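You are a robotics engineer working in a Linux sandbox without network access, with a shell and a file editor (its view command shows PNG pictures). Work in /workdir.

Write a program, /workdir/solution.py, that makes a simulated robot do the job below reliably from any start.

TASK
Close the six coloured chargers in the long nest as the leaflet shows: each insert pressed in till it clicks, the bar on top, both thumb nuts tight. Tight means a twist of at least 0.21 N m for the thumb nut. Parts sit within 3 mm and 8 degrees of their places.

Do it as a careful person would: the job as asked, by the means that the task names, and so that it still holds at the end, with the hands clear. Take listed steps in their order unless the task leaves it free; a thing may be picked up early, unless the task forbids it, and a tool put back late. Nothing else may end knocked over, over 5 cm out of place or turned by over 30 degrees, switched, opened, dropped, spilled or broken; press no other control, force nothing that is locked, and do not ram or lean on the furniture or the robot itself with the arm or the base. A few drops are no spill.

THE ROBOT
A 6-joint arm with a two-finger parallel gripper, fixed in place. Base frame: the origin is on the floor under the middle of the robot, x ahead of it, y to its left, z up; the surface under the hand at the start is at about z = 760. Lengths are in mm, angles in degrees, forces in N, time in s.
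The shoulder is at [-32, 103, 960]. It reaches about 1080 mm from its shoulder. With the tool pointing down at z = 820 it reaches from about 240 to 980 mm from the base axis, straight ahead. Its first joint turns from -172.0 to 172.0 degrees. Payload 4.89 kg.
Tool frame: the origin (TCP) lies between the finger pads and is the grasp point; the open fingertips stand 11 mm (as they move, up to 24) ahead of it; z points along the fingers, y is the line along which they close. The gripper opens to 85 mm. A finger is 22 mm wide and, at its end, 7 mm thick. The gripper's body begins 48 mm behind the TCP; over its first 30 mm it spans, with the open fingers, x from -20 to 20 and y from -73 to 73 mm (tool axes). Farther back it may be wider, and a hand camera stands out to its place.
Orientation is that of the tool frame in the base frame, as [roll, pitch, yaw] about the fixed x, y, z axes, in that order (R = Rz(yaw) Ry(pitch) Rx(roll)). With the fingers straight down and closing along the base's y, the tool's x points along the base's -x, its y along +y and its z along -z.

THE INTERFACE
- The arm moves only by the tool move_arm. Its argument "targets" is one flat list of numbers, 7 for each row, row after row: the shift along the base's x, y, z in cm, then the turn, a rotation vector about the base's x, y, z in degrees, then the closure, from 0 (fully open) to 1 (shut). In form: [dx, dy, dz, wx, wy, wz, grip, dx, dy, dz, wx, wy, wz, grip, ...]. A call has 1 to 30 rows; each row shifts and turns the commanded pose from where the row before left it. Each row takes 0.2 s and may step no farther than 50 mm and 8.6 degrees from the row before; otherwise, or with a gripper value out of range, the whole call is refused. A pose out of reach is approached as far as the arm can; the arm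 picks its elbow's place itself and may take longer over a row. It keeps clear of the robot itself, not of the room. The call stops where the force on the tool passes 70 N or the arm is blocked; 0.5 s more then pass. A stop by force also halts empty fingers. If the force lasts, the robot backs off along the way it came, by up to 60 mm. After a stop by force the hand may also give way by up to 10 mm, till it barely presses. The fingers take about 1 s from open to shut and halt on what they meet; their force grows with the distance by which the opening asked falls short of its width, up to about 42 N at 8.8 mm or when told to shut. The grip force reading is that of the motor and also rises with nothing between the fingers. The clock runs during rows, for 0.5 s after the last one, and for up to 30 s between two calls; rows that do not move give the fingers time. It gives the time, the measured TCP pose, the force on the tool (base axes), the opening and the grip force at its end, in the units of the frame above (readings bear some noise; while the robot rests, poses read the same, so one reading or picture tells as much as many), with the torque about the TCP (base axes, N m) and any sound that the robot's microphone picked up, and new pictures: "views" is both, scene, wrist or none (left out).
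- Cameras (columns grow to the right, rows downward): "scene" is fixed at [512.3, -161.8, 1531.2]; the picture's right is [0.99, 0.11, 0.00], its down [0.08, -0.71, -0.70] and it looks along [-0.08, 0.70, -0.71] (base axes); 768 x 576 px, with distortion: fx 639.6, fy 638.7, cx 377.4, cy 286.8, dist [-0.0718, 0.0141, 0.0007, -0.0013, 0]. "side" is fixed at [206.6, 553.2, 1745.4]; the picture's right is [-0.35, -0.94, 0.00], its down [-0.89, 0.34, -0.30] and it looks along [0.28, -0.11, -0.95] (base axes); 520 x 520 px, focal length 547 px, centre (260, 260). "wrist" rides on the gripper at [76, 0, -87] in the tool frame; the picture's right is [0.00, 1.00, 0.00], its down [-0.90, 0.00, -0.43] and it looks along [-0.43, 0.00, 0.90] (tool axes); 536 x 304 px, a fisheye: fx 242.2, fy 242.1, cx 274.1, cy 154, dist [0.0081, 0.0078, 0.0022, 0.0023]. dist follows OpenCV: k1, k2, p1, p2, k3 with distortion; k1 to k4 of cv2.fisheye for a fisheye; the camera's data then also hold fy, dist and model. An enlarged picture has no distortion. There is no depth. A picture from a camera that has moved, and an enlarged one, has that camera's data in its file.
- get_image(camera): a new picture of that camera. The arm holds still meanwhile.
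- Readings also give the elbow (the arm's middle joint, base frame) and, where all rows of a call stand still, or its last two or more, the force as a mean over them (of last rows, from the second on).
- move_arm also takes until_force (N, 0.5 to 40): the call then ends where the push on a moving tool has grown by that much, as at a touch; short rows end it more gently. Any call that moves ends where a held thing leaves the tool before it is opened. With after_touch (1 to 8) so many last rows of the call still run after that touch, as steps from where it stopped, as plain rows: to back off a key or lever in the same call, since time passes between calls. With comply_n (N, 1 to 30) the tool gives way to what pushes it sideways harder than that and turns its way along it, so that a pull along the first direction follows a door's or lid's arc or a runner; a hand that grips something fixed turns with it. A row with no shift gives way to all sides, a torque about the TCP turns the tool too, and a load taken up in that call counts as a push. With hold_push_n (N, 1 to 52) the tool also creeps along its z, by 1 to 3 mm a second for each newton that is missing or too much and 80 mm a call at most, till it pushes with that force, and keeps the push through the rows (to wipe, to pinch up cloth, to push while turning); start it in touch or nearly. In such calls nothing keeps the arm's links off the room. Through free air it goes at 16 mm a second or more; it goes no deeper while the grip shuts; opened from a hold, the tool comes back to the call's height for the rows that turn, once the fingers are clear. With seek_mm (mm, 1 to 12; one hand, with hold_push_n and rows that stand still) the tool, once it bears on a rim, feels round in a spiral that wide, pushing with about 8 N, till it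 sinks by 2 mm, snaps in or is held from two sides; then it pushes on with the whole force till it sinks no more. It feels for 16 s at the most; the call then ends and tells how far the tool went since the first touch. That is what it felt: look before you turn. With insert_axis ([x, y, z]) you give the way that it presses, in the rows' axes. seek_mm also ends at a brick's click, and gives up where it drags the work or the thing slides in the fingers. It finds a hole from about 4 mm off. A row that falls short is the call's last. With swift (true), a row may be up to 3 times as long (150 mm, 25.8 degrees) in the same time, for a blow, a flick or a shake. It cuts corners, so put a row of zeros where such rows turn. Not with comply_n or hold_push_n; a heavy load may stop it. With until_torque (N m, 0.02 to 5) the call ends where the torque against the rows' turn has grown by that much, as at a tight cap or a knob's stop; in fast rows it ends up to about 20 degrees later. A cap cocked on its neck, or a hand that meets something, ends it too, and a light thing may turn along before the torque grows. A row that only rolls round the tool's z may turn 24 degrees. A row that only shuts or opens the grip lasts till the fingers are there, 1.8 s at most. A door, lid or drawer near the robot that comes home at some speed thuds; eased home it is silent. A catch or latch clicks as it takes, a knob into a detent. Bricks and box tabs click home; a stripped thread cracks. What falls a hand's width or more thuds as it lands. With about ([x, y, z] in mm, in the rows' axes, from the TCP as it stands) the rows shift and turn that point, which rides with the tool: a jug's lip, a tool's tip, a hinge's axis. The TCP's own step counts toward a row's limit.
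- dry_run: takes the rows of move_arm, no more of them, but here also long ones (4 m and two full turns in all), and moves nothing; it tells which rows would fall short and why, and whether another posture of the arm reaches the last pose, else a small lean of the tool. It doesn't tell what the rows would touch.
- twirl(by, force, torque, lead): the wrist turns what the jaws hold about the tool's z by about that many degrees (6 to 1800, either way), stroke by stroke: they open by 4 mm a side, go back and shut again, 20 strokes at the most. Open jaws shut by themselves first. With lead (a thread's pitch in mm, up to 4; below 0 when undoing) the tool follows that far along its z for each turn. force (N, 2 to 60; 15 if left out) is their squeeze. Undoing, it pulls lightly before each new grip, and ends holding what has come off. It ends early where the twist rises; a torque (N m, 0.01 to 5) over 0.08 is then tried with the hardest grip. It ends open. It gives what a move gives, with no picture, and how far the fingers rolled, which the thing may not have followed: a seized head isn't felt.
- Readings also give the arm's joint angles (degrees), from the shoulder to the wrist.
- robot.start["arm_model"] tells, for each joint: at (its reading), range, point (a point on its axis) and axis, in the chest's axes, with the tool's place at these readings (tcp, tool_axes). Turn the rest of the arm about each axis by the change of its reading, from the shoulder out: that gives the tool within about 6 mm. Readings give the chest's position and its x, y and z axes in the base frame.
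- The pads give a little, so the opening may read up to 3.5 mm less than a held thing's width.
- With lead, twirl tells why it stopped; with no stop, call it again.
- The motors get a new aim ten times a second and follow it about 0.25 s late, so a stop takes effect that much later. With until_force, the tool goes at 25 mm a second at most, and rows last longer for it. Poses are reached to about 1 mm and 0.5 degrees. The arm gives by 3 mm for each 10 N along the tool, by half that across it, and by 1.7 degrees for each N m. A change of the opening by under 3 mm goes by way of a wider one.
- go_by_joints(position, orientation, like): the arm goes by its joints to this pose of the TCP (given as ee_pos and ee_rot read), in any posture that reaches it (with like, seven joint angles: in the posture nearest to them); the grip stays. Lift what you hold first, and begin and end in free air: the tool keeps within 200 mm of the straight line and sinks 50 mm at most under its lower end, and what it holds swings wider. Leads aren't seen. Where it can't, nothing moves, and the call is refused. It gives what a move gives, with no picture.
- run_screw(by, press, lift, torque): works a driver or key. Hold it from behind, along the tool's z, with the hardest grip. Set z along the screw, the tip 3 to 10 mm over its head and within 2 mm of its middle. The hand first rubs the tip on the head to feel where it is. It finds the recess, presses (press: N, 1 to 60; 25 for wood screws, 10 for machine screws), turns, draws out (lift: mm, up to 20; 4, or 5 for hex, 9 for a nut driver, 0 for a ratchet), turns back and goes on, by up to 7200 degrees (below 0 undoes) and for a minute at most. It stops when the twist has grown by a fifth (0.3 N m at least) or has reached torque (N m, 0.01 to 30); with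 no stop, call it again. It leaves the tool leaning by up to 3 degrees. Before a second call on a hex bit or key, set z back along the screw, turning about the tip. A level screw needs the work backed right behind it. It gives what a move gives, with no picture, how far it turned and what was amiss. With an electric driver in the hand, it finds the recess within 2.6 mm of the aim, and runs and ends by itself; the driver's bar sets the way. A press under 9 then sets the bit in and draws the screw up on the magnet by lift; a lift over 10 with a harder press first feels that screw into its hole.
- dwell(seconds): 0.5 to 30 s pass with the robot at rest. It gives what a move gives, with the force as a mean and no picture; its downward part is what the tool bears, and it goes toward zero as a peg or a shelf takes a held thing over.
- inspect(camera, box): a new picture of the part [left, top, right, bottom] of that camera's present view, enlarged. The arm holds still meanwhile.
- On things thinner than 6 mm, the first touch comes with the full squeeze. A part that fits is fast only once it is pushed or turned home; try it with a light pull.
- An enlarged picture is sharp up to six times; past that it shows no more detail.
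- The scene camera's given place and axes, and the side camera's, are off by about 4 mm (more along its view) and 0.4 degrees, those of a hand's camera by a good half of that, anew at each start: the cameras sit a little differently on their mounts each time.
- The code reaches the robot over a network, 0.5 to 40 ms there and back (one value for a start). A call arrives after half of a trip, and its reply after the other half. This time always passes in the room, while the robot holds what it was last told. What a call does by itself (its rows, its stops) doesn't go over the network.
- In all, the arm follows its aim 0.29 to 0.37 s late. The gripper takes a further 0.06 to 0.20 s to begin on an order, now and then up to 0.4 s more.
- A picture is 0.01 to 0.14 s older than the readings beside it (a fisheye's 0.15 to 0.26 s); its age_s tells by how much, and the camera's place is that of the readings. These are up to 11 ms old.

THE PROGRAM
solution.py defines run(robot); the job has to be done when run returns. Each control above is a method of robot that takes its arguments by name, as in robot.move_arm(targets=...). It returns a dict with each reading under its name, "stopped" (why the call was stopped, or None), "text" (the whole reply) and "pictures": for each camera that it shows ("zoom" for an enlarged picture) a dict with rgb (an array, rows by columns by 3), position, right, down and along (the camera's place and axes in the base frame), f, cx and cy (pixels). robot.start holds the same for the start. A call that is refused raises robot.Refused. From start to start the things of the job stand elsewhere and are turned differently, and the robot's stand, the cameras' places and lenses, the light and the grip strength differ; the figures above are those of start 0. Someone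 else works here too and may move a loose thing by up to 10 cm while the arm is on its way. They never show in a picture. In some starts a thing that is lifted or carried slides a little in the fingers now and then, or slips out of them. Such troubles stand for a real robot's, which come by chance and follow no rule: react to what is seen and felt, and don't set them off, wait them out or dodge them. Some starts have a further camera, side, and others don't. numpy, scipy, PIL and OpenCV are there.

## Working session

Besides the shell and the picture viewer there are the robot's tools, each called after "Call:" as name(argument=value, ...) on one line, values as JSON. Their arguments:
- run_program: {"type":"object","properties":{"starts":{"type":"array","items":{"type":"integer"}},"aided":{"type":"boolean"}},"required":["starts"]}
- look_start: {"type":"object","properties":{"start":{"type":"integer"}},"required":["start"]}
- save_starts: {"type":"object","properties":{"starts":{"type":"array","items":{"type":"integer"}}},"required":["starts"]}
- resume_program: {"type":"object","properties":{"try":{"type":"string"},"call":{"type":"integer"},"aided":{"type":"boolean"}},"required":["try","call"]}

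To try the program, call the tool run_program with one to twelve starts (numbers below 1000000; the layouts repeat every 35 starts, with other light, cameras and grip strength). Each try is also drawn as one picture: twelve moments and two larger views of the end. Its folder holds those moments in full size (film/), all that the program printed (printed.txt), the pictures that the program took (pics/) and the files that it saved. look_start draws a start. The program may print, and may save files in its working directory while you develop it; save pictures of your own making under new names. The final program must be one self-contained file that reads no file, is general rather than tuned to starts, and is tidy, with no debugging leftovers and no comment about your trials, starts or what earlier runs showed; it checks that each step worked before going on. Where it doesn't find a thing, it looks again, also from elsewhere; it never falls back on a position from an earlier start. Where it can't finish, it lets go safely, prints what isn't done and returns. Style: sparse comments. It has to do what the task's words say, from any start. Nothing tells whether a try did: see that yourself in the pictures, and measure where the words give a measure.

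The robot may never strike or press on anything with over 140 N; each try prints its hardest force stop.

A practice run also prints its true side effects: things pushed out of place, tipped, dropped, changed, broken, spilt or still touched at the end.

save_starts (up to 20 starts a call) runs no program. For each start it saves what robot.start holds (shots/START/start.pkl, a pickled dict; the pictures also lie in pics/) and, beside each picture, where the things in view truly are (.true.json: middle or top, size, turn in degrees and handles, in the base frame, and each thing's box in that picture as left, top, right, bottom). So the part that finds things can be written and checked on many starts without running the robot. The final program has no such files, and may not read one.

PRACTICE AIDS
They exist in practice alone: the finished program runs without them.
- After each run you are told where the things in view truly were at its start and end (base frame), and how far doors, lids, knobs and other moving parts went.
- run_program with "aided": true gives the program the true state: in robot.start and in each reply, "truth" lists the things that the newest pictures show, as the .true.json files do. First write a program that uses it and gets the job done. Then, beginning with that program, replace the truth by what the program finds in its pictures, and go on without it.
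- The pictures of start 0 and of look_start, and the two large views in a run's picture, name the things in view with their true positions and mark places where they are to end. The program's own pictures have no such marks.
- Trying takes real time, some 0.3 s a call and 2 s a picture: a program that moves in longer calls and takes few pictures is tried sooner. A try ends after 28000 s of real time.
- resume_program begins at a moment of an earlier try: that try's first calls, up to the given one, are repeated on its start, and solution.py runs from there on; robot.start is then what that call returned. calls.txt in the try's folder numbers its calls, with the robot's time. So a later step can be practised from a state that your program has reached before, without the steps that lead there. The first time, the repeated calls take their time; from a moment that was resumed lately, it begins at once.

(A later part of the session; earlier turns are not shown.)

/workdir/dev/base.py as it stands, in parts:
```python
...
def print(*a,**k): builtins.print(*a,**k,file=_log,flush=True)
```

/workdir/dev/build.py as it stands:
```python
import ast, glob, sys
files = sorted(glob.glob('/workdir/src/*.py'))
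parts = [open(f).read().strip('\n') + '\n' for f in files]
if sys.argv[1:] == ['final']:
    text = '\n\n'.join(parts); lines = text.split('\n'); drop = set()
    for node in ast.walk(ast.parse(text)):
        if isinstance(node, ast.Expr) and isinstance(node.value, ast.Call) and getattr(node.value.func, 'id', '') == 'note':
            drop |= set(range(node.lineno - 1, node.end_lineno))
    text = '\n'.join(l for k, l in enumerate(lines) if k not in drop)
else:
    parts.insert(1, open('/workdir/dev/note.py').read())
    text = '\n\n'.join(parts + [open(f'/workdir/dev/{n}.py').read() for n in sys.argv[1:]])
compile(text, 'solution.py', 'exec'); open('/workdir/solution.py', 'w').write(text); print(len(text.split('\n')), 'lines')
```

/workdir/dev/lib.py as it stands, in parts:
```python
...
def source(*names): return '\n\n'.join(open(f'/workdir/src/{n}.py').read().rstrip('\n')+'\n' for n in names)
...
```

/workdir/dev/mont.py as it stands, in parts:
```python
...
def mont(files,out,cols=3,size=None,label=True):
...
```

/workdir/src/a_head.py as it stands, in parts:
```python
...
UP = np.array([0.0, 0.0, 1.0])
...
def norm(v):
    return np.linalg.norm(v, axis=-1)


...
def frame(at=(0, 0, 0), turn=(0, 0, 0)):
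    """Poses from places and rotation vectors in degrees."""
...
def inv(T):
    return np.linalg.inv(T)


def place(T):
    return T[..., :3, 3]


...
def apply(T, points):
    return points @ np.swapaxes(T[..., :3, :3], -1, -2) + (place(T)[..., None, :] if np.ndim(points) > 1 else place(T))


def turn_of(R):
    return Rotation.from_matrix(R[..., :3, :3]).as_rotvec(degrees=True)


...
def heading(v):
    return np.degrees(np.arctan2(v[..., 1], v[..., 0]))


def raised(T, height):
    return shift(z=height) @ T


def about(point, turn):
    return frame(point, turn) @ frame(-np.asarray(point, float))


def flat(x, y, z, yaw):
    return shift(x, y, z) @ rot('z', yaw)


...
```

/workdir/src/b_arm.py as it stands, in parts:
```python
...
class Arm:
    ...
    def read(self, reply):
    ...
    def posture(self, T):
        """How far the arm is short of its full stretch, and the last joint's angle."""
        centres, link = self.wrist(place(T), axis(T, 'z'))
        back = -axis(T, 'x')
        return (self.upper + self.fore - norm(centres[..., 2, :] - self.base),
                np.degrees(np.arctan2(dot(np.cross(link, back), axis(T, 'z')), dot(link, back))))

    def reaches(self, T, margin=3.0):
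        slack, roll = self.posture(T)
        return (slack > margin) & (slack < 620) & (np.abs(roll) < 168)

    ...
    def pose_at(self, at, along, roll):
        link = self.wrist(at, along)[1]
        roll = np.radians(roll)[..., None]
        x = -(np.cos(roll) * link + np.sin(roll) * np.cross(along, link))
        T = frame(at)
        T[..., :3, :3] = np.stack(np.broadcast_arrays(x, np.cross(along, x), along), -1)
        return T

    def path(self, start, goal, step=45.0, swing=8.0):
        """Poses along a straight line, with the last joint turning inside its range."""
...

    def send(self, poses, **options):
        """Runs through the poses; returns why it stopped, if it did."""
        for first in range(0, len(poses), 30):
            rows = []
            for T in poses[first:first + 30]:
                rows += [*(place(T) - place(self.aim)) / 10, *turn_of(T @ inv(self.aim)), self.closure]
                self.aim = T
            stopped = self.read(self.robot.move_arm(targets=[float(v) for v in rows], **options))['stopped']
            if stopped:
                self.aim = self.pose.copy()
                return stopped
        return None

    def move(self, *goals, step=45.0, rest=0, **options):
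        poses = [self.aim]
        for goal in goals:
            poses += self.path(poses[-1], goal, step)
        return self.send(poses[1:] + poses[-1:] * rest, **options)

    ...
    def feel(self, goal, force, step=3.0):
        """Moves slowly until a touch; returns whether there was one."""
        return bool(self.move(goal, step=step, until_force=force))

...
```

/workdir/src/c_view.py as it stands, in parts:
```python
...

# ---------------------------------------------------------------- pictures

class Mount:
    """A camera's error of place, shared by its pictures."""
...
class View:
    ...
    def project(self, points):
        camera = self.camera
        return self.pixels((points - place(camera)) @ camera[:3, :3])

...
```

```bash
cd /workdir && cat dev/mont.py; python3 - <<'E'
import pickle,numpy as np
L=pickle.load(open('dev/layouts.pkl','rb'))
print(type(L)); k=list(L)[0] if isinstance(L,dict) else 0
print(L[k] if len(str(L[k]))<3000 else str(L[k])[:3000])
E
cat /tmp/b5.py; sed -n '/t=472/,$p' runs/016_start0/log.txt | cut -c1-200 | head -30
```

```text
import sys, cv2, numpy as np, glob
def mont(files,out,cols=3,size=None,label=True):
    ims=[cv2.imread(f) if isinstance(f,str) else f for f in files]
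    if size: ims=[cv2.resize(i,None,fx=size/max(i.shape[:2]),fy=size/max(i.shape[:2]),interpolation=cv2.INTER_AREA if size<max(i.shape[:2]) else cv2.INTER_CUBIC) for i in ims]
    h=max(i.shape[0] for i in ims); w=max(i.shape[1] for i in ims)
    cols=min(cols,len(ims)); rows=-(-len(ims)//cols)
    M=np.zeros((rows*h,cols*w,3),np.uint8)
    for k,i in enumerate(ims):
        y,x=k//cols*h,k%cols*w
        M[y:y+i.shape[0],x:x+i.shape[1]]=i
        if label and isinstance(files[k],str): cv2.putText(M,files[k].split('/')[-1][:-4],(x+3,y+14),0,0.5,(0,255,255),1)
    cv2.imwrite(out,M)
if __name__=='__main__':
    d=sys.argv[1]; cols=int(sys.argv[2]); size=int(sys.argv[3])
    fs=[]
    for n in sys.argv[4:]:
        if '-' in n:
            a,b=map(int,n.split('-'))
            for i in range(a,b+1): fs+=sorted(glob.glob(f'{d}/pics/{i:03d}_*.png'))
        else: fs+=sorted(glob.glob(f'{d}/pics/{int(n):03d}_*.png'))
    mont(fs,'/tmp/v.png',cols,size or None)
<class 'dict'>
(0, array([577.7903679, 546.2096321]), [{'name': 'closing nest', 'centre': [338.0, 483.0, 806.0], 'size': [330.0, 70.0, 93.0], 'yaw': -26.0, 'tilt': 0, 'foot_top_z': [760.0, 853.0], 'box': [217, 254, 415, 390]}, {'name': 'blue casing', 'centre': [703.0, 316.0, 788.0], 'size': [37.0, 20.0, 57.0], 'yaw': 126.0, 'tilt': 0, 'foot_top_z': [760.0, 817.0], 'box': [546, 409, 577, 449]}, {'name': 'red casing', 'centre': [439.0, 712.0, 788.0], 'size': [37.0, 20.0, 57.0], 'yaw': -119.0, 'tilt': 0, 'foot_top_z': [760.0, 817.0], 'box': [382, 210, 400, 242]}, {'name': 'yellow casing', 'centre': [515.0, 516.0, 793.0], 'size': [37.0, 20.0, 57.0], 'yaw': 45.0, 'tilt': 0, 'foot_top_z': [765.0, 822.0], 'box': [416, 290, 440, 322]}, {'name': 'yellow casing', 'centre': [612.0, 419.0, 793.0], 'size': [37.0, 20.0, 57.0], 'yaw':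 45.0, 'tilt': 0, 'foot_top_z': [765.0, 822.0], 'box': [478, 343, 506, 377]}, {'name': 'blue casing', 'centre': [482.0, 549.0, 793.0], 'size': [37.0, 20.0, 57.0], 'yaw': 45.0, 'tilt': 0, 'foot_top_z': [765.0, 822.0], 'box': [397, 274, 420, 306]}, {'name': 'red casing', 'centre': [547.0, 484.0, 793.0], 'size': [37.0, 20.0, 57.0], 'yaw': 45.0, 'tilt': 0, 'foot_top_z': [765.0, 822.0], 'box': [436, 307, 461, 340]}, {'name': 'clamp bar', 'centre': [624.0, 593.0, 792.0], 'size': [320.0, 26.0, 12.0], 'yaw': -45.0, 'tilt': 0, 'foot_top_z': [786.0, 798.0], 'box': [425, 227, 579, 346]}, {'name': 'power insert', 'centre': [669.0, 649.0, 767.0], 'size': [38.0, 16.0, 40.0], 'yaw': 144.0, 'tilt': 87, 'foot_top_z': [758.0, 777.0], 'box': [507, 258, 535, 283]}, {'name': 'power insert', 'centre': [529.0, 595.0, 789.0], 'size': [38.0, 16.0, 40.0], 'yaw': 45.0, 'tilt': 0, 'foot_top_z': [769.0, 809.0], 'box': [430, 263, 449, 285]}, {'name': 'power insert', 'centre': [561.0, 563.0, 789.0], 'size': [38.0, 16.0, 40.0], 'yaw': 45.0, 'tilt': 0, 'foot_top_z': [769.0, 809.0], 'box': [449, 278, 468, 301]}, {'name': 'power insert', 'centre': [595.0, 343.0, 767.0], 'size': [38.0, 16.0, 40.0], 'yaw': 38.0, 'tilt': 87, 'foot_top_z': [758.0, 777.0], 'box': [460, 402, 496, 435]}, {'name': 'power insert', 'centre': [626.0, 498.0, 789.0], 'size': [38.0, 16.0, 40.0], 'yaw': 45.0, 'tilt': 0, 'foot_top_z': [769.0, 809.0], 'box': [490, 311, 511, 335]}, {'name': 'power insert', 'centre': [659.0, 465.0, 789.0], 'size': [38.0, 16.0, 40.0], 'yaw': 45.0, 'tilt': 0, 'foot_top_z': [769.0, 809.0], 'box': [512, 329, 534, 353]}, {'name': 'thumb nut', 'centre': [414.0, 590.0, 796.0], 'size': [30.0, 30.0, 16.0], 'yaw': 100.0, 'tilt': 0, 'foot_top_z': [788.0, 804.0], 'box': [359, 261, 377, 279]}, {'name': 'thumb nut', 'centre':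 [665.0, 413.0, 793.0], 'size': [30.0, 30.0, 16.0], 'yaw': -45.0, 'tilt': 0, 'foot_top_z': [785.0, 801.0], 'box': [517, 359, 540, 381]}])
import sys,time; sys.path.insert(0,'dev')
from lib import *
def note(*a,**k): pass
exec(source('a_head','b_arm','c_view','d_fit','e_find','f_space','g_grasp'))
class R: pass
rb=R(); rb.start=pickle.load(open('shots/0/start.pkl','rb')); arm=Arm(rb)
D=pickle.load(open('dev/layouts.pkl','rb'))
SH={s.name:s for s in [*CASINGS.values()]}; SH.update({'power insert':INSERT,'thumb nut':NUT,'clamp bar':BAR,'closing nest':NEST})
BOX=Shape('box',30).prism(rounded(90,75),-40,0,'pale'); FOAM=Shape('box',30).prism(rounded(130,130),-22,0,'pale'); SC=Shape('box',30).prism(rounded(45,22),-40,0,'pale')
def layout(s):
    s,C,T=[v for v in D.values() if v[0]==s][0]; TR=flat(*C,788,-45); things=[]
    for t in T:
        sh=SH[t['name']]; R_=rot('z',t['yaw'])
        if t['tilt']>80: R_=R_@rot('x',t['tilt'])
        elif t['tilt']>3: R_=R_@rot('y',-8)
        mid={NEST:[0,0,4.5]}.get(sh,sh.middle); th=Thing(sh,frame(t['centre'])@R_@frame(-np.array(mid))); th.t=t; things.append(th)
    fixed=[Thing(TRAY,TR),Thing(LEAFLET,TR@shift(30,155,-28)@rot('x',60)),Thing(BOX,TR@shift(-245,-65,12)),Thing(FOAM,TR@shift(255,50,-6)),Thing(SC,TR@shift(-241,82,12))]
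    nest=[t for t in things if t.shape is NEST][0]; things.remove(nest)
    return TR,nest,fixed+[nest],things
if __name__=='__main__':
  for s in map(int,sys.argv[1:]):
    TR,nest,fixed,parts=layout(s); base=Relief(np.r_[TR[:2,3]-520,760]); N=nest.pose
    cas=[Thing(CASINGS['red'],N@shift(x,0,24)@rot('z',90)) for x in POCKETS]
    for p in parts:
        kind=p.shape.name.split()[-1]; loc=apply(inv(TR),p.middle)
        if kind=='casing': others=[q for q in parts if q is not p]+cas[::2]; places=[cas[k].pose@rot('z',f) for k in (1,5) for f in (0,180)]
        elif kind=='insert': others=[q for q in parts if q is not p and 'casing' not in q.shape.name]+cas; places=[c.pose@shift(z=3) for c in cas]
        elif kind=='bar': others=[q for q in parts if q.shape is NUT]+cas; places=[N@shift(z=40)@rot('z',f) for f in (0,180)]
        else: others=cas; places=[N@shift(142,0,62.5)@rot('z',f) for f in (0,90)]
        t0=time.time(); rel=base.plus(fixed+others); pl=direct_grasp(p,places,rel,arm); g=pl[0] if pl else any_grasp(p,rel,arm)
        if g is None or not pl or g.cost>35 or p.t['tilt']>80:
            ok=''.join('01'[direct_grasp(p,[q],rel,arm) is not None] for q in places) if pl and kind=='insert' else ''
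            print(s,kind,loc.round(),'y%d t%d'%((p.t['yaw']+225)%360-180,p.t['tilt']),'DIRECT' if pl else 'park' if g else 'NONE!!!!!!!!!',g and 'fam%d cost %.0f tilt %.0f lean %.1f open %.0f'%(SIDES[p.shape].index(g.sides),g.cost,angle(axis(g.pose,'z'),-UP),g.lean,g.opening-g.sides.width),ok,'%.1fs'%(time.time()-t0))
      . t=472.1 [651.5, 429.4, 834.3] [179.6, -0.1, -138.8] err [40.24 11.99  1.2 ] F [-0.4, 0.8, 0.4] w 32.7  
t=472 cpu=393  TROUBLE the yellow casing was not gripped
      . t=473.3 [652.2, 429.5, 863.9] [179.6, 0.0, -138.8] err [40.97 12.06  0.8 ] F [0.5, 0.4, 0.0] w 32.7  
      . t=474.4 [651.3, 429.5, 950.3] [179.6, 0.0, -138.8] err [40.07 12.06  0.49] F [-0.4, 0.2, -1.0] w 32.7  
      . t=478.8 [377.0, 633.0, 1081.3] [-179.8, -11.7, -115.4] err [40.03 13.5   2.16] F [-0.2, 0.0, 0.3] w 84.6  
      . t=483.8 [559.6, 702.8, 1080.7] [-179.7, -11.7, 122.2] err [40.21 10.81  1.56] F [-0.8, 0.0, 0.1] w 84.6  
      . t=486.5 [698.5, 547.1, 1081.0] [-179.6, -11.9, 107.7] err [43.   10.45  1.86] F [0.5, -0.1, 0.3] w 84.6  
      . t=489.5 [832.3, 394.0, 1079.6] [179.8, -12.0, 93.8] err [41.55  9.28  0.46] F [0.5, 0.2, -0.1] w 84.6  
      . t=492.6 [653.1, 226.0, 1080.2] [-179.7, -11.8, 84.8] err [40.53 11.52  1.06] F [-0.6, -0.1, -0.5] w 84.6  
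      . t=495.3 [522.0, 376.1, 1080.2] [-179.9, -12.0, 104.1] err [39.5  10.43  1.06] F [0.4, -0.7, 0.4] w 84.6  
      . t=498.1 [306.3, 325.9, 1079.9] [-179.6, -12.0, 115.6] err [39.64 12.25  0.76] F [0.1, 0.7, 0.0] w 84.6  
      . t=501.1 [192.7, 607.6, 1080.2] [-179.6, -11.7, 145.1] err [40.29 12.63  1.06] F [-0.7, 0.4, 0.4] w 84.6  
      . t=504.1 [364.6, 793.6, 1081.1] [-179.8, -12.0, 137.1] err [39.88 13.95  1.96] F [-0.8, 0.5, -0.7] w 84.6  
      . t=508.7 [824.1, 270.3, 1082.3] [180.0, -11.3, 85.0] err [-16.72  76.63   3.16] F [-1.4, 0.0, 0.2] w 84.6 stopped in row 19: the force on the tool passed its limit at 70 N (the readings are fro
t=509 cpu=395  TROUBLE stopped in row 19: the force on the tool passed its limit at 70 N (the readings are from after the stop); the commanded pose is now the measured one
      . t=509.9 [823.0, 270.6, 1111.2] [-179.4, -11.5, 85.0] err [-1.1  0.3 -1.1] F [0.0, -0.6, 0.4] w 84.6  
      . t=510.8 [823.2, 270.3, 1112.0] [-179.4, -11.5, 85.0] err [-0.9  0.  -0.3] F [0.6, -0.2, 0.1] w 84.6  
      . t=514.9 [351.8, 523.2, 1076.1] [-179.7, -12.5, 128.2] err [ 0.25 -0.41 -3.04] F [0.6, -0.2, -0.1] w 84.6  
      . t=517.8 [518.2, 692.0, 1079.3] [-179.5, -12.6, 126.1] err [-1.19  0.01  0.16] F [-0.6, 0.1, -0.3] w 84.6  
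      . t=520.6 [655.2, 538.9, 1078.4] [-179.2, -12.3, 111.4] err [-0.3   2.25 -0.74] F [-0.3, -0.4, 0.6] w 84.6  
      . t=523.4 [789.6, 384.2, 1077.6] [-179.3, -12.5, 97.3] err [-1.15 -0.52 -1.54] F [0.0, 0.1, 0.4] w 84.6  
      . t=526.3 [612.2, 215.7, 1077.7] [-179.5, -12.2, 88.8] err [-0.37  1.22 -1.44] F [-0.4, -0.1, 0.3] w 84.6  
      . t=529.0 [480.7, 363.4, 1077.4] [-179.4, -12.1, 107.7] err [-1.8  -2.27 -1.74] F [0.4, 0.2, -1.1] w 84.6  
      . t=531.6 [266.5, 314.3, 1079.4] [-179.5, -12.2, 119.5] err [-0.16  0.65  0.26] F [0.3, 1.0, 0.8] w 84.6  
      . t=534.7 [152.8, 594.0, 1078.3] [-179.7, -12.4, 148.7] err [ 0.39 -0.97 -0.84] F [0.7, 0.0, 0.7] w 84.6  
      . t=537.6 [322.3, 781.2, 1079.7] [-179.2, -12.3, 140.7] err [-2.42  1.55  0.56] F [-0.3, -0.9, -0.4] w 84.6  
      . t=542.9 [802.6, 241.0, 1075.3] [178.3, -11.1, 87.3] err [-38.22  47.33  -3.84] F [-3.4, 3.4, 1.4] w 84.4 stopped in row 21: the force on the tool passed its limit at 82 N (the readings are fro
t=543 cpu=397  TROUBLE stopped in row 21: the force on the tool passed its limit at 82 N (the readings are from after the stop); the commanded pose is now the measured one
      . t=544.1 [799.7, 242.4, 1105.0] [178.9, -11.5, 86.8] err [-2.03  1.35 -0.29] F [-0.3, 0.5, 0.2] w 85.0  
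      . t=545.0 [799.6, 242.5, 1104.9] [179.0, -11.5, 86.8] err [-2.13  1.45 -0.39] F [0.0, -0.7, -0.4] w 85.0  
```

```bash
cd /workdir && python3 - <<'E'
import sys; sys.path.insert(0,'dev')
from lib import *
import os
fs=[f'shots/{s}/pics/000_scene.png' for s in range(20)]
fs=[f for f in fs if os.path.exists(f)] or sorted(glob.glob('shots/*/pics/*scene.png'))
print(fs[:3],len(fs))
mont(fs[:12],'/tmp/m.jpg',4,(480,360))
E
```

```text
['shots/0/pics/000_scene.png', 'shots/1/pics/000_scene.png', 'shots/2/pics/000_scene.png'] 20Traceback (most recent call last):
  File "<stdin>", line 7, in <module>
  File "/workdir/dev/mont.py", line 4, in mont
    if size: ims=[cv2.resize(i,None,fx=size/max(i.shape[:2]),fy=size/max(i.shape[:2]),interpolation=cv2.INTER_AREA if size<max(i.shape[:2]) else cv2.INTER_CUBIC) for i in ims]
                                       ~~~~^~~~~~~~~~~~~~~~~
TypeError: unsupported operand type(s) for /: 'tuple' and 'int'
```

```bash
cd /workdir && python3 - <<'E'
import sys; sys.path.insert(0,'dev')
from lib import *
fs=[f'shots/{s}/pics/000_scene.png' for s in range(20)]
mont(fs[:12],'/tmp/m.jpg',4,480,False)
E
ls runs/016_start0 runs/016_start0/film
```

```text
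runs/016_start0:
calls.txt
dbg
film
film.png
log.txt
pics
printed.txt
solution.py

runs/016_start0/film:
00_0s.png
01_23s.png
02_70s.png
03_86s.png
04_103s.png
05_171s.png
06_237s.png
07_280s.png
08_383s.png
09_451s.png
10_529s.png
11_612s.png
```

View /tmp/m.jpg

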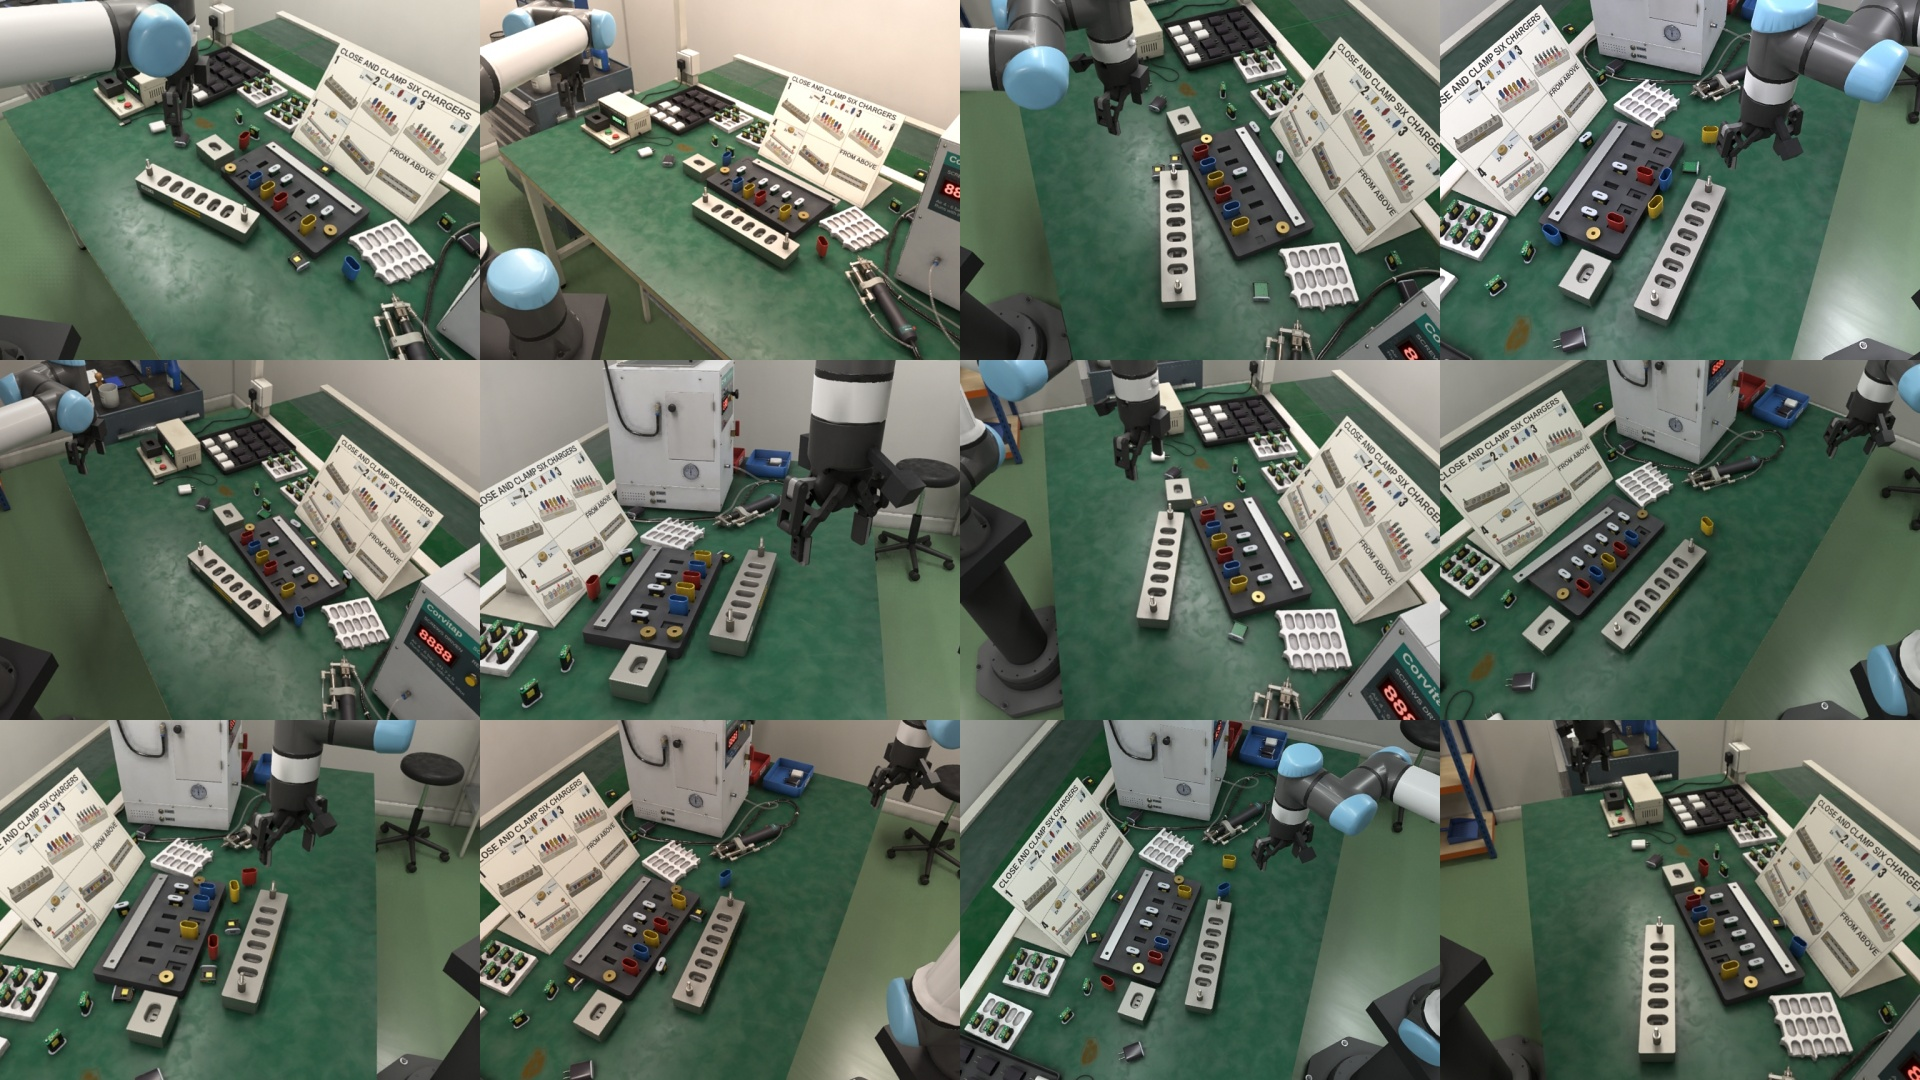

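```bash
cd /workdir && cat > /tmp/c1.py <<'E'
import sys,time; sys.path.insert(0,'dev')
from lib import *
def note(*a,**k): pass
exec(source('a_head','b_arm','c_view','d_fit','e_find'))
D=pickle.load(open('dev/layouts.pkl','rb'))
ims=[]
for s in (5,3,7,8,9,10,4,6,1):
    _,C,T=[v for v in D.values() if v[0]==s][0]; TR=flat(*C,760,-45)
    st=pickle.load(open(f'shots/{s}/start.pkl','rb')); v=View(st['pictures']['scene'],Mount()); img=v.rgb[...,::-1].copy()
    def line(a,b,c):
        p=v.project(apply(TR,np.linspace(a,b,20))); cv2.polylines(img,[np.int32(p)],False,c,1,cv2.LINE_AA)
    for x in (400,450,500):
        line((x,-200,0),(x,300,0),(255,0,255))
    for y in (-100,0,100,200): line((400,y,0),(700,y,0),(0,255,255))
    for y in (0,200):
        line((450,y,0),(450,y,400),(0,0,255))
        for z in (100,200,300,400): line((450,y-10,z),(450,y+10,z),(0,0,255))
    cv2.putText(img,str(s),(5,20),0,.7,(0,255,255),2); ims.append(img)
mont(ims,'/tmp/m.jpg',3,640)
E
python3 /tmp/c1.py
```

```text
(no output)
```

View /tmp/m.jpg

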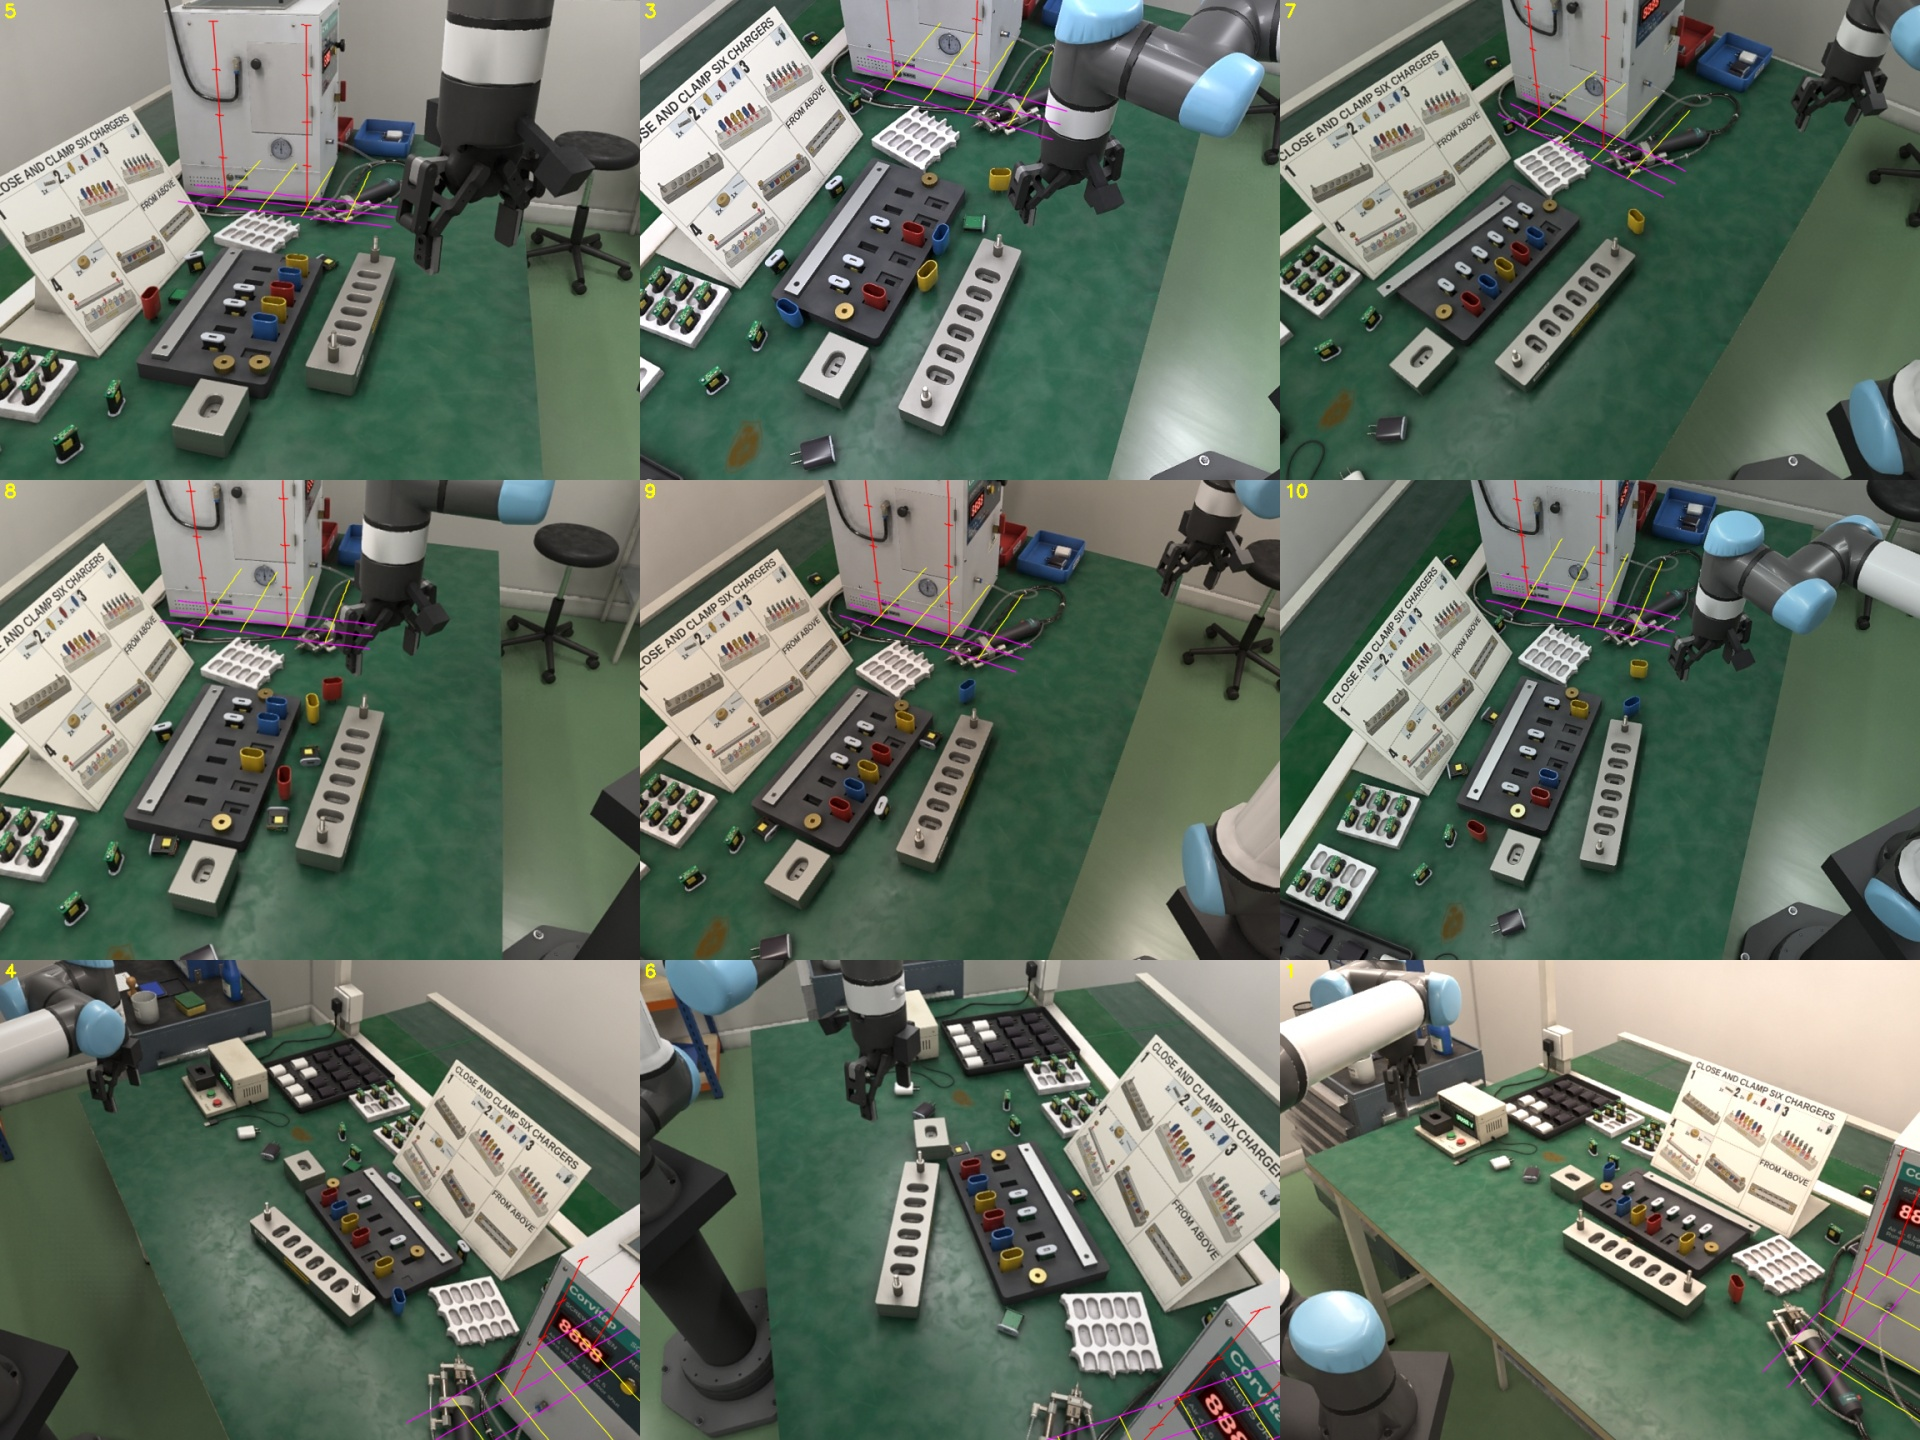

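```bash
cd /workdir && python3 - <<'E'
import re
p='src/b_arm.py'; s=open(p).read()
old=s[s.index("    def send(self"):s.index("    def move(self")]
new='''    def send(self, poses, **options):
        """Runs through the poses; returns why it stopped, if it did."""
        for first in range(0, len(poses), 30):
            rows = []
            for T in poses[first:first + 30]:
                # The controller rounds each row, so the aim is kept by the rounded rows.
                move, turn = (place(T) - place(self.aim)).round(1), turn_of(T @ inv(self.aim)).round(1)
                self.aim = frame(move) @ about(place(self.aim), turn) @ self.aim
                rows += [*move / 10, *turn, self.closure]
            reply = self.read(self.robot.move_arm(targets=[float(v) for v in rows], **options))
            stopped = reply['stopped'] or ('out of reach' if 'out of reach' in reply['text'] else None)
            if stopped:
                self.aim = self.pose.copy()
                return stopped
        return None

'''
s=s.replace(old,new); open(p,'w').write(s)
E
cat > dev/e12.py <<'E'
def run(robot):
    a=Arm(robot); P=lambda *x: print(*x,file=_log,flush=True)
    rng=np.random.default_rng(1); E=[]
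    def err(): return np.r_[place(a.pose)-place(a.aim), turn_of(a.pose@inv(a.aim))]
    for k in range(24):
        r=rng.uniform(450,850); b=np.radians(rng.uniform(35,65)); at=np.array([60+r*np.cos(b),r*np.sin(b),930.])
        tilt=[0,0,40][k%3]; d=rng.uniform(0,6.28) if r<650 else b+rng.uniform(-1,1)
        along=np.array([np.sin(np.radians(tilt))*np.cos(d),np.sin(np.radians(tilt))*np.sin(d),-np.cos(np.radians(tilt))])
        T=a.pose_at(at,along,np.array(rng.uniform(-140,140)))
        if not a.reaches(raised(T,80)): continue
        a.move(raised(T,80),raised(T,30),rest=2); e=[err()]
        for z in (21,12,0):
            a.feel(raised(T,z),5); e.append(err())
        E.append(e); P('ERR',k,round(r),tilt,*[x[:3] for x in e],e[-1][3:])
        a.move(raised(T,80))
    E=np.array(E); P('ERR rms',np.sqrt((E**2).mean(0))); P('ERR mean',E.mean(0))
    for bearing in (20,45,70,95):
      for z in (830,950,1080):
        out=[]
        for r in range(250,460,30):
            b=np.radians(bearing); T=a.pose_at(np.array([60+r*np.cos(b),r*np.sin(b),z]),-UP,np.array(0.))
            rows=[]; aim=a.aim
            for Q in a.path(a.aim,T): rows+=[*(place(Q)-place(aim))/10,*turn_of(Q@inv(aim)),0]; aim=Q
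            t=robot.dry_run(targets=[float(v) for v in rows])['text']
            out.append('%d:%d%s'%(r,a.posture(T)[0],'' if 'every row' in t else 'B' if 'body' in t else 'X'))
        P('DRY',bearing,z,*out)
E
python3 dev/build.py e12
```

```text
1552 lines
```

Call:
run_program(starts=[0], aided=true)

```text
start 0: the program ran to its end; ended at 257 s after 208 calls; force stops 0; side effects: none; picture: runs/018_start0/film.png
truly, at the start (base frame, mm): closing nest middle [338.0, 483.0, 806.0], turned -26.0 degrees; blue casing middle [703.0, 316.0, 788.0], turned 126.0 degrees; red casing middle [439.0, 712.0, 788.0], turned -119.0 degrees; yellow casing middle [515.0, 516.0, 793.0], turned 45.0 degrees; yellow casing middle [612.0, 419.0, 793.0], turned 45.0 degrees; blue casing middle [482.0, 549.0, 793.0], turned 45.0 degrees; red casing middle [547.0, 484.0, 793.0], turned 45.0 degrees; clamp bar middle [624.0, 593.0, 792.0], turned -45.0 degrees; power insert middle [669.0, 649.0, 767.0], turned 144.0 degrees; power insert middle [529.0, 595.0, 789.0], turned 45.0 degrees; power insert middle [561.0, 563.0, 789.0], turned 45.0 degrees; power insert middle [595.0, 343.0, 767.0], turned 38.0 degrees; power insert middle [626.0, 498.0, 789.0], turned 45.0 degrees; power insert middle [659.0, 465.0, 789.0], turned 45.0 degrees; thumb nut middle [414.0, 590.0, 796.0], turned 100.0 degrees; thumb nut middle [665.0, 413.0, 793.0], turned -45.0 degrees
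truly, at the end (base frame, mm): closing nest middle [338.0, 483.0, 806.0], turned -26.0 degrees; blue casing middle [703.0, 316.0, 788.0], turned 126.0 degrees; red casing middle [439.0, 712.0, 788.0], turned -119.0 degrees; yellow casing middle [515.0, 516.0, 793.0], turned 45.0 degrees; yellow casing middle [612.0, 419.0, 793.0], turned 45.0 degrees; blue casing middle [482.0, 549.0, 793.0], turned 45.0 degrees; red casing middle [547.0, 484.0, 793.0], turned 45.0 degrees; clamp bar middle [624.0, 593.0, 792.0], turned -45.0 degrees; power insert middle [669.0, 649.0, 767.0], turned 144.0 degrees; power insert middle [529.0, 595.0, 789.0], turned 45.0 degrees; power insert middle [561.0, 563.0, 789.0], turned 45.0 degrees; power insert middle [595.0, 343.0, 767.0], turned 38.0 degrees; power insert middle [626.0, 498.0, 789.0], turned 45.0 degrees; power insert middle [659.0, 465.0, 789.0], turned 45.0 degrees; thumb nut middle [414.0, 590.0, 796.0], turned 100.0 degrees; thumb nut middle [665.0, 413.0, 793.0], turned -45.0 degrees
```

```bash
cd /workdir && grep -E '^(ERR|DRY)' runs/018_start0/log.txt
```

```text
ERR 0 655 0 [ 0.  -0.2  0.1] [0.2 0.1 0. ] [ 0.  -0.3 -0.1] [ 0.1 -0.3  0.1] [-0.19 -0.06  0.1 ]
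ERR 1 575 0 [ 1.8  0.1 -1.3] [ 0.8 -0.   0.1] [ 0.1 -0.1  0.1] [-0.  -0.1  0.9] [ 0.02  0.22 -0.1 ]
ERR 2 670 40 [ 1.1 -0.3 -0.1] [-0.2 -0.3  0.5] [-0.1 -0.2  0.5] [ 0.2 -0.3  0.8] [ 0.1   0.28 -0.07]
ERR 3 582 0 [-1.   0.4 -0.4] [ 0.4  0.7 -0.2] [ 0.3  0.8 -0.3] [0.1 0.6 0.2] [-0.02 -0.02 -0.19]
ERR 4 504 0 [ 0.7  0.8 -0.1] [0.6 0.7 0.6] [0.9 0.1 0.2] [-0.2 -0.  -0. ] [ 0.18  0.09 -0.09]
ERR 5 750 40 [-1.5 -1.   0.7] [0.2 0.  0.1] [-0.5  0.   0.4] [-0.7  0.  -0.2] [ 0.04 -0.26 -0.09]
ERR 6 835 0 [-1.4 -0.1  1.6] [ 0.6 -0.1 -0. ] [-0.2  1.  -0. ] [ 0.  -0.1  0.5] [-0.19 -0.08 -0.08]
ERR 7 514 0 [1.1 1.2 0.2] [1.  0.1 0.2] [ 0.3 -0.9 -1. ] [0.4 0.  0.8] [-0.21 -0.24 -0.18]
ERR 8 699 40 [0.3 0.5 0.4] [ 0.1 -0.5 -0.1] [ 0.2 -0.8 -0.1] [-0.3  0.3 -0.1] [ 0.09  0.06 -0.03]
ERR 9 466 0 [1.9 0.8 0.3] [0.3 0.5 0.2] [ 0.8 -0.3  0.7] [-0.1 -0.5  0.7] [ 0.18  0.05 -0.12]
ERR 10 707 0 [-0.3 -1.4  0.5] [-0.3 -0.1  0.7] [ 0.6 -0.2 -0.2] [0.5 0.  0.5] [ 0.12  0.23 -0.02]
ERR 11 786 40 [0.  0.2 0.1] [0.1 0.3 1. ] [-0.1  0.5  0.1] [-0.1  0.4  1.1] [-0.11 -0.03  0.09]
ERR 12 509 0 [-1.9 -0.9 -0.8] [-0.3  0.4  0.2] [-0.3  0.2 -0.1] [ 0.  -0.5  0.1] [-0.03 -0.06 -0.08]
ERR 13 527 0 [-0.5 -1.1 -0.6] [ 0.5 -0.1 -0. ] [ 0.7  0.  -0.6] [-0.3  0.  -0. ] [-0.17  0.13 -0.18]
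ERR 14 792 40 [0.5 0.7 0.3] [-0.8 -0.2 -0. ] [ 0.2  0.  -0.2] [ 0.5 -0.2  0.2] [ 0.03 -0.06 -0.05]
ERR 15 560 0 [ 1.7  1.3 -0.7] [-0.1  0.   0.1] [0.7 0.  0.3] [ 0.7 -0.1 -0. ] [-0.23  0.07 -0.07]
ERR 16 784 0 [ 0.4 -0.3 -0.2] [ 0.3 -0.3 -0.3] [-0.9 -0.5  0.1] [ 0.3 -0.8 -0.3] [-0.22  0.03  0.13]
ERR 17 772 40 [ 0.2 -1.2  0.8] [0.5 0.1 0.6] [ 0.4 -0.1  0.5] [-0.5 -0.1 -0.3] [0.04 0.27 0.01]
ERR 18 808 0 [0.9 1.  0.2] [ 0.7 -0.2  0.1] [ 0.  -0.1  0.7] [ 0.7 -0.1  0.3] [ 0.12 -0.11 -0.14]
ERR 19 719 0 [-0.7  0.2  0.5] [ 0.3 -0.6  0.2] [0.1 0.5 0.5] [0.1 0.  0.1] [-0.08 -0.26  0.06]
ERR 20 714 40 [-0.8  0.1 -0.5] [0.1 0.2 0.5] [0.4 0.2 0.1] [-0.5  0.   1.3] [-0.01  0.03  0.14]
ERR 21 783 0 [ 1.   0.4 -0.7] [ 0.1 -0.8  0.4] [-0.2  0.1  0.7] [-0.2 -0.7 -0.6] [-0.01  0.18  0.04]
ERR 22 600 0 [ 0.  -1.9 -0.2] [ 0.5 -0.1 -0. ] [-0.2 -0.4 -0.2] [ 0.1 -0.1  0.3] [-0.3  -0.12 -0.07]
ERR 23 609 40 [0.  0.9 1. ] [ 0.3 -0.2  0.4] [ 0.1  0.1 -0. ] [ 0.2 -0.1 -0.1] [0.06 0.03 0.03]
ERR rms [[1.03 0.86 0.64 0.13 0.15 0.1 ]
ERR mean [[ 0.15  0.01  0.05 -0.03  0.01 -0.04]
DRY 20 830 250:659 280:633 310:605 340:576 370:547 400:518 430:488
DRY 20 950 250:560 280:543 310:523 340:502 370:479 400:455 430:431
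DRY 20 1080 250:438 280:426 310:413 340:397 370:380 400:361 430:341
DRY 45 830 250:659 280:633 310:605 340:576 370:547 400:518 430:488
DRY 45 950 250:560 280:543 310:523 340:502 370:479 400:455 430:431
DRY 45 1080 250:438 280:426 310:413 340:397 370:380 400:361 430:341
DRY 70 830 250:659B 280:633 310:605 340:576 370:547 400:518 430:488
DRY 70 950 250:560B 280:543B 310:523B 340:502B 370:479 400:455 430:431
DRY 70 1080 250:438B 280:426B 310:413B 340:397B 370:380B 400:361 430:341
DRY 95 830 250:659B 280:633B 310:605 340:576 370:547 400:518 430:488
DRY 95 950 250:560B 280:543B 310:523B 340:502B 370:479B 400:455 430:431
DRY 95 1080 250:438B 280:426B 310:413B 340:397B 370:380B 400:361B 430:341B
```

```bash
cd /workdir && python3 - <<'E'
import sys; sys.path.insert(0,'dev')
from lib import *
def note(*a,**k): pass
exec(source('a_head'))
D=pickle.load(open('dev/layouts.pkl','rb'))
for s,C,T in sorted(D.values(),key=lambda v:v[0]):
    st=pickle.load(open(f'shots/{s}/start.pkl','rb')); base=np.array(st['arm_model']['point'][0])+st['chest position']
    TR=flat(*C,760,-45); n=[t for t in T if 'nest' in t['name']][0]; N=flat(*n['centre'],n['yaw'])
    e=apply(N,np.array([[-142,0,0],[0,0,0],[142,0,0.]]))-base
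    P=np.array([t['centre'] for t in T]); L=apply(inv(TR),P); r=norm((P-base)[:,:2])
    print(s,base.round(),'nest r',norm(e[:,:2]).round(),'bear',heading(e).round(),'tray-frame',apply(inv(TR),np.array(n['centre']))[:2].round(),n['yaw']+45,'parts x',L[:,0].min().round(),L[:,0].max().round(),'y',L[:,1].min().round(),L[:,1].max().round(),'r',r.min().round(),r.max().round(),'base',apply(inv(TR),base)[:2].round())
E
```

```text
0 [ 60.   0. 960.] nest r [566. 557. 584.] bear [75. 60. 46.] tray-frame [-125. -214.] 19.0 parts x -215.0 251.0 y -214.0 137.0 r 557.0 890.0 base [  20. -752.]
1 [ 60.  -0. 960.] nest r [607. 573. 573.] bear [28. 41. 55.] tray-frame [  60. -181.] 183.0 parts x -198.0 264.0 y -181.0 83.0 r 573.0 836.0 base [  21. -753.]
2 [ 60.  -0. 960.] nest r [602. 610. 649.] bear [22. 36. 48.] tray-frame [  68. -201.] 161.0 parts x -156.0 257.0 y -201.0 118.0 r 610.0 922.0 base [ -29. -803.]
3 [ 60.  -0. 960.] nest r [640. 648. 687.] bear [43. 56. 67.] tray-frame [ -99. -216.] 181.0 parts x -193.0 210.0 y -216.0 129.0 r 648.0 991.0 base [  21. -853.]
4 [ 60.   0. 960.] nest r [650. 664. 707.] bear [58. 45. 34.] tray-frame [  17. -189.] 12.0 parts x -213.0 195.0 y -189.0 121.0 r 664.0 980.0 base [  20. -853.]
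5 [ 60.   0. 960.] nest r [620. 600. 613.] bear [58. 44. 31.] tray-frame [  28. -189.] -2.0 parts x -156.0 195.0 y -189.0 139.0 r 600.0 930.0 base [  21. -789.]
6 [ 60.   0. 960.] nest r [559. 535. 548.] bear [ 6. 21. 36.] tray-frame [  -9. -214.] 158.0 parts x -210.0 208.0 y -214.0 124.0 r 535.0 853.0 base [-229. -702.]
7 [ 60.   0. 960.] nest r [698. 653. 637.] bear [68. 57. 44.] tray-frame [  34. -213.] -1.0 parts x -109.0 273.0 y -213.0 73.0 r 653.0 939.0 base [ 167. -853.]
8 [ 60.   0. 960.] nest r [627. 587. 579.] bear [66. 53. 39.] tray-frame [  -9. -221.] -2.0 parts x -194.0 205.0 y -221.0 120.0 r 587.0 924.0 base [  71. -802.]
9 [ 60.   0. 960.] nest r [594. 593. 626.] bear [58. 44. 31.] tray-frame [  26. -209.] 6.0 parts x -196.0 257.0 y -209.0 66.0 r 593.0 882.0 base [  20. -802.]
10 [ 60.   0. 960.] nest r [607. 607. 639.] bear [60. 46. 34.] tray-frame [ -44. -196.] 8.0 parts x -222.0 274.0 y -196.0 137.0 r 607.0 942.0 base [ -30. -802.]
11 [ 60.  -0. 960.] nest r [574. 556. 573.] bear [42. 27. 13.] tray-frame [  89. -223.] -18.0 parts x -250.0 156.0 y -223.0 129.0 r 556.0 892.0 base [ -79. -753.]
12 [ 60.  -0. 960.] nest r [642. 608. 606.] bear [59. 46. 33.] tray-frame [ -95. -195.] -6.0 parts x -203.0 198.0 y -195.0 110.0 r 608.0 922.0 base [ -79. -803.]
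13 [ 60.   0. 960.] nest r [583. 544. 541.] bear [58. 44. 29.] tray-frame [  31. -209.] -10.0 parts x -210.0 246.0 y -209.0 134.0 r 544.0 887.0 base [  21. -752.]
14 [ 60.  -0. 960.] nest r [580. 534. 523.] bear [65. 51. 35.] tray-frame [ -84. -222.] -6.0 parts x -195.0 143.0 y -222.0 121.0 r 534.0 874.0 base [ -29. -753.]
15 [ 60.   0. 960.] nest r [705. 690. 705.] bear [52. 40. 28.] tray-frame [  79. -214.] -5.0 parts x -228.0 193.0 y -214.0 121.0 r 690.0 1025.0 base [  21. -902.]
16 [ 60.  -0. 960.] nest r [685. 675. 694.] bear [66. 54. 42.] tray-frame [-136. -186.] 11.0 parts x -196.0 195.0 y -221.0 120.0 r 641.0 983.0 base [ -29. -853.]
17 [ 60.   0. 960.] nest r [741. 652. 585.] bear [23. 32. 44.] tray-frame [ 116. -217.] 201.0 parts x -241.0 237.0 y -217.0 132.0 r 652.0 985.0 base [ -29. -853.]
18 [ 60.  -0. 960.] nest r [694. 716. 764.] bear [47. 36. 25.] tray-frame [  38. -197.] 5.0 parts x -242.0 201.0 y -197.0 115.0 r 716.0 1023.0 base [ -79. -903.]
19 [ 60.   0. 960.] nest r [604. 595. 620.] bear [39. 52. 66.] tray-frame [ -55. -212.] 184.0 parts x -230.0 280.0 y -212.0 112.0 r 595.0 916.0 base [  21. -802.]
```

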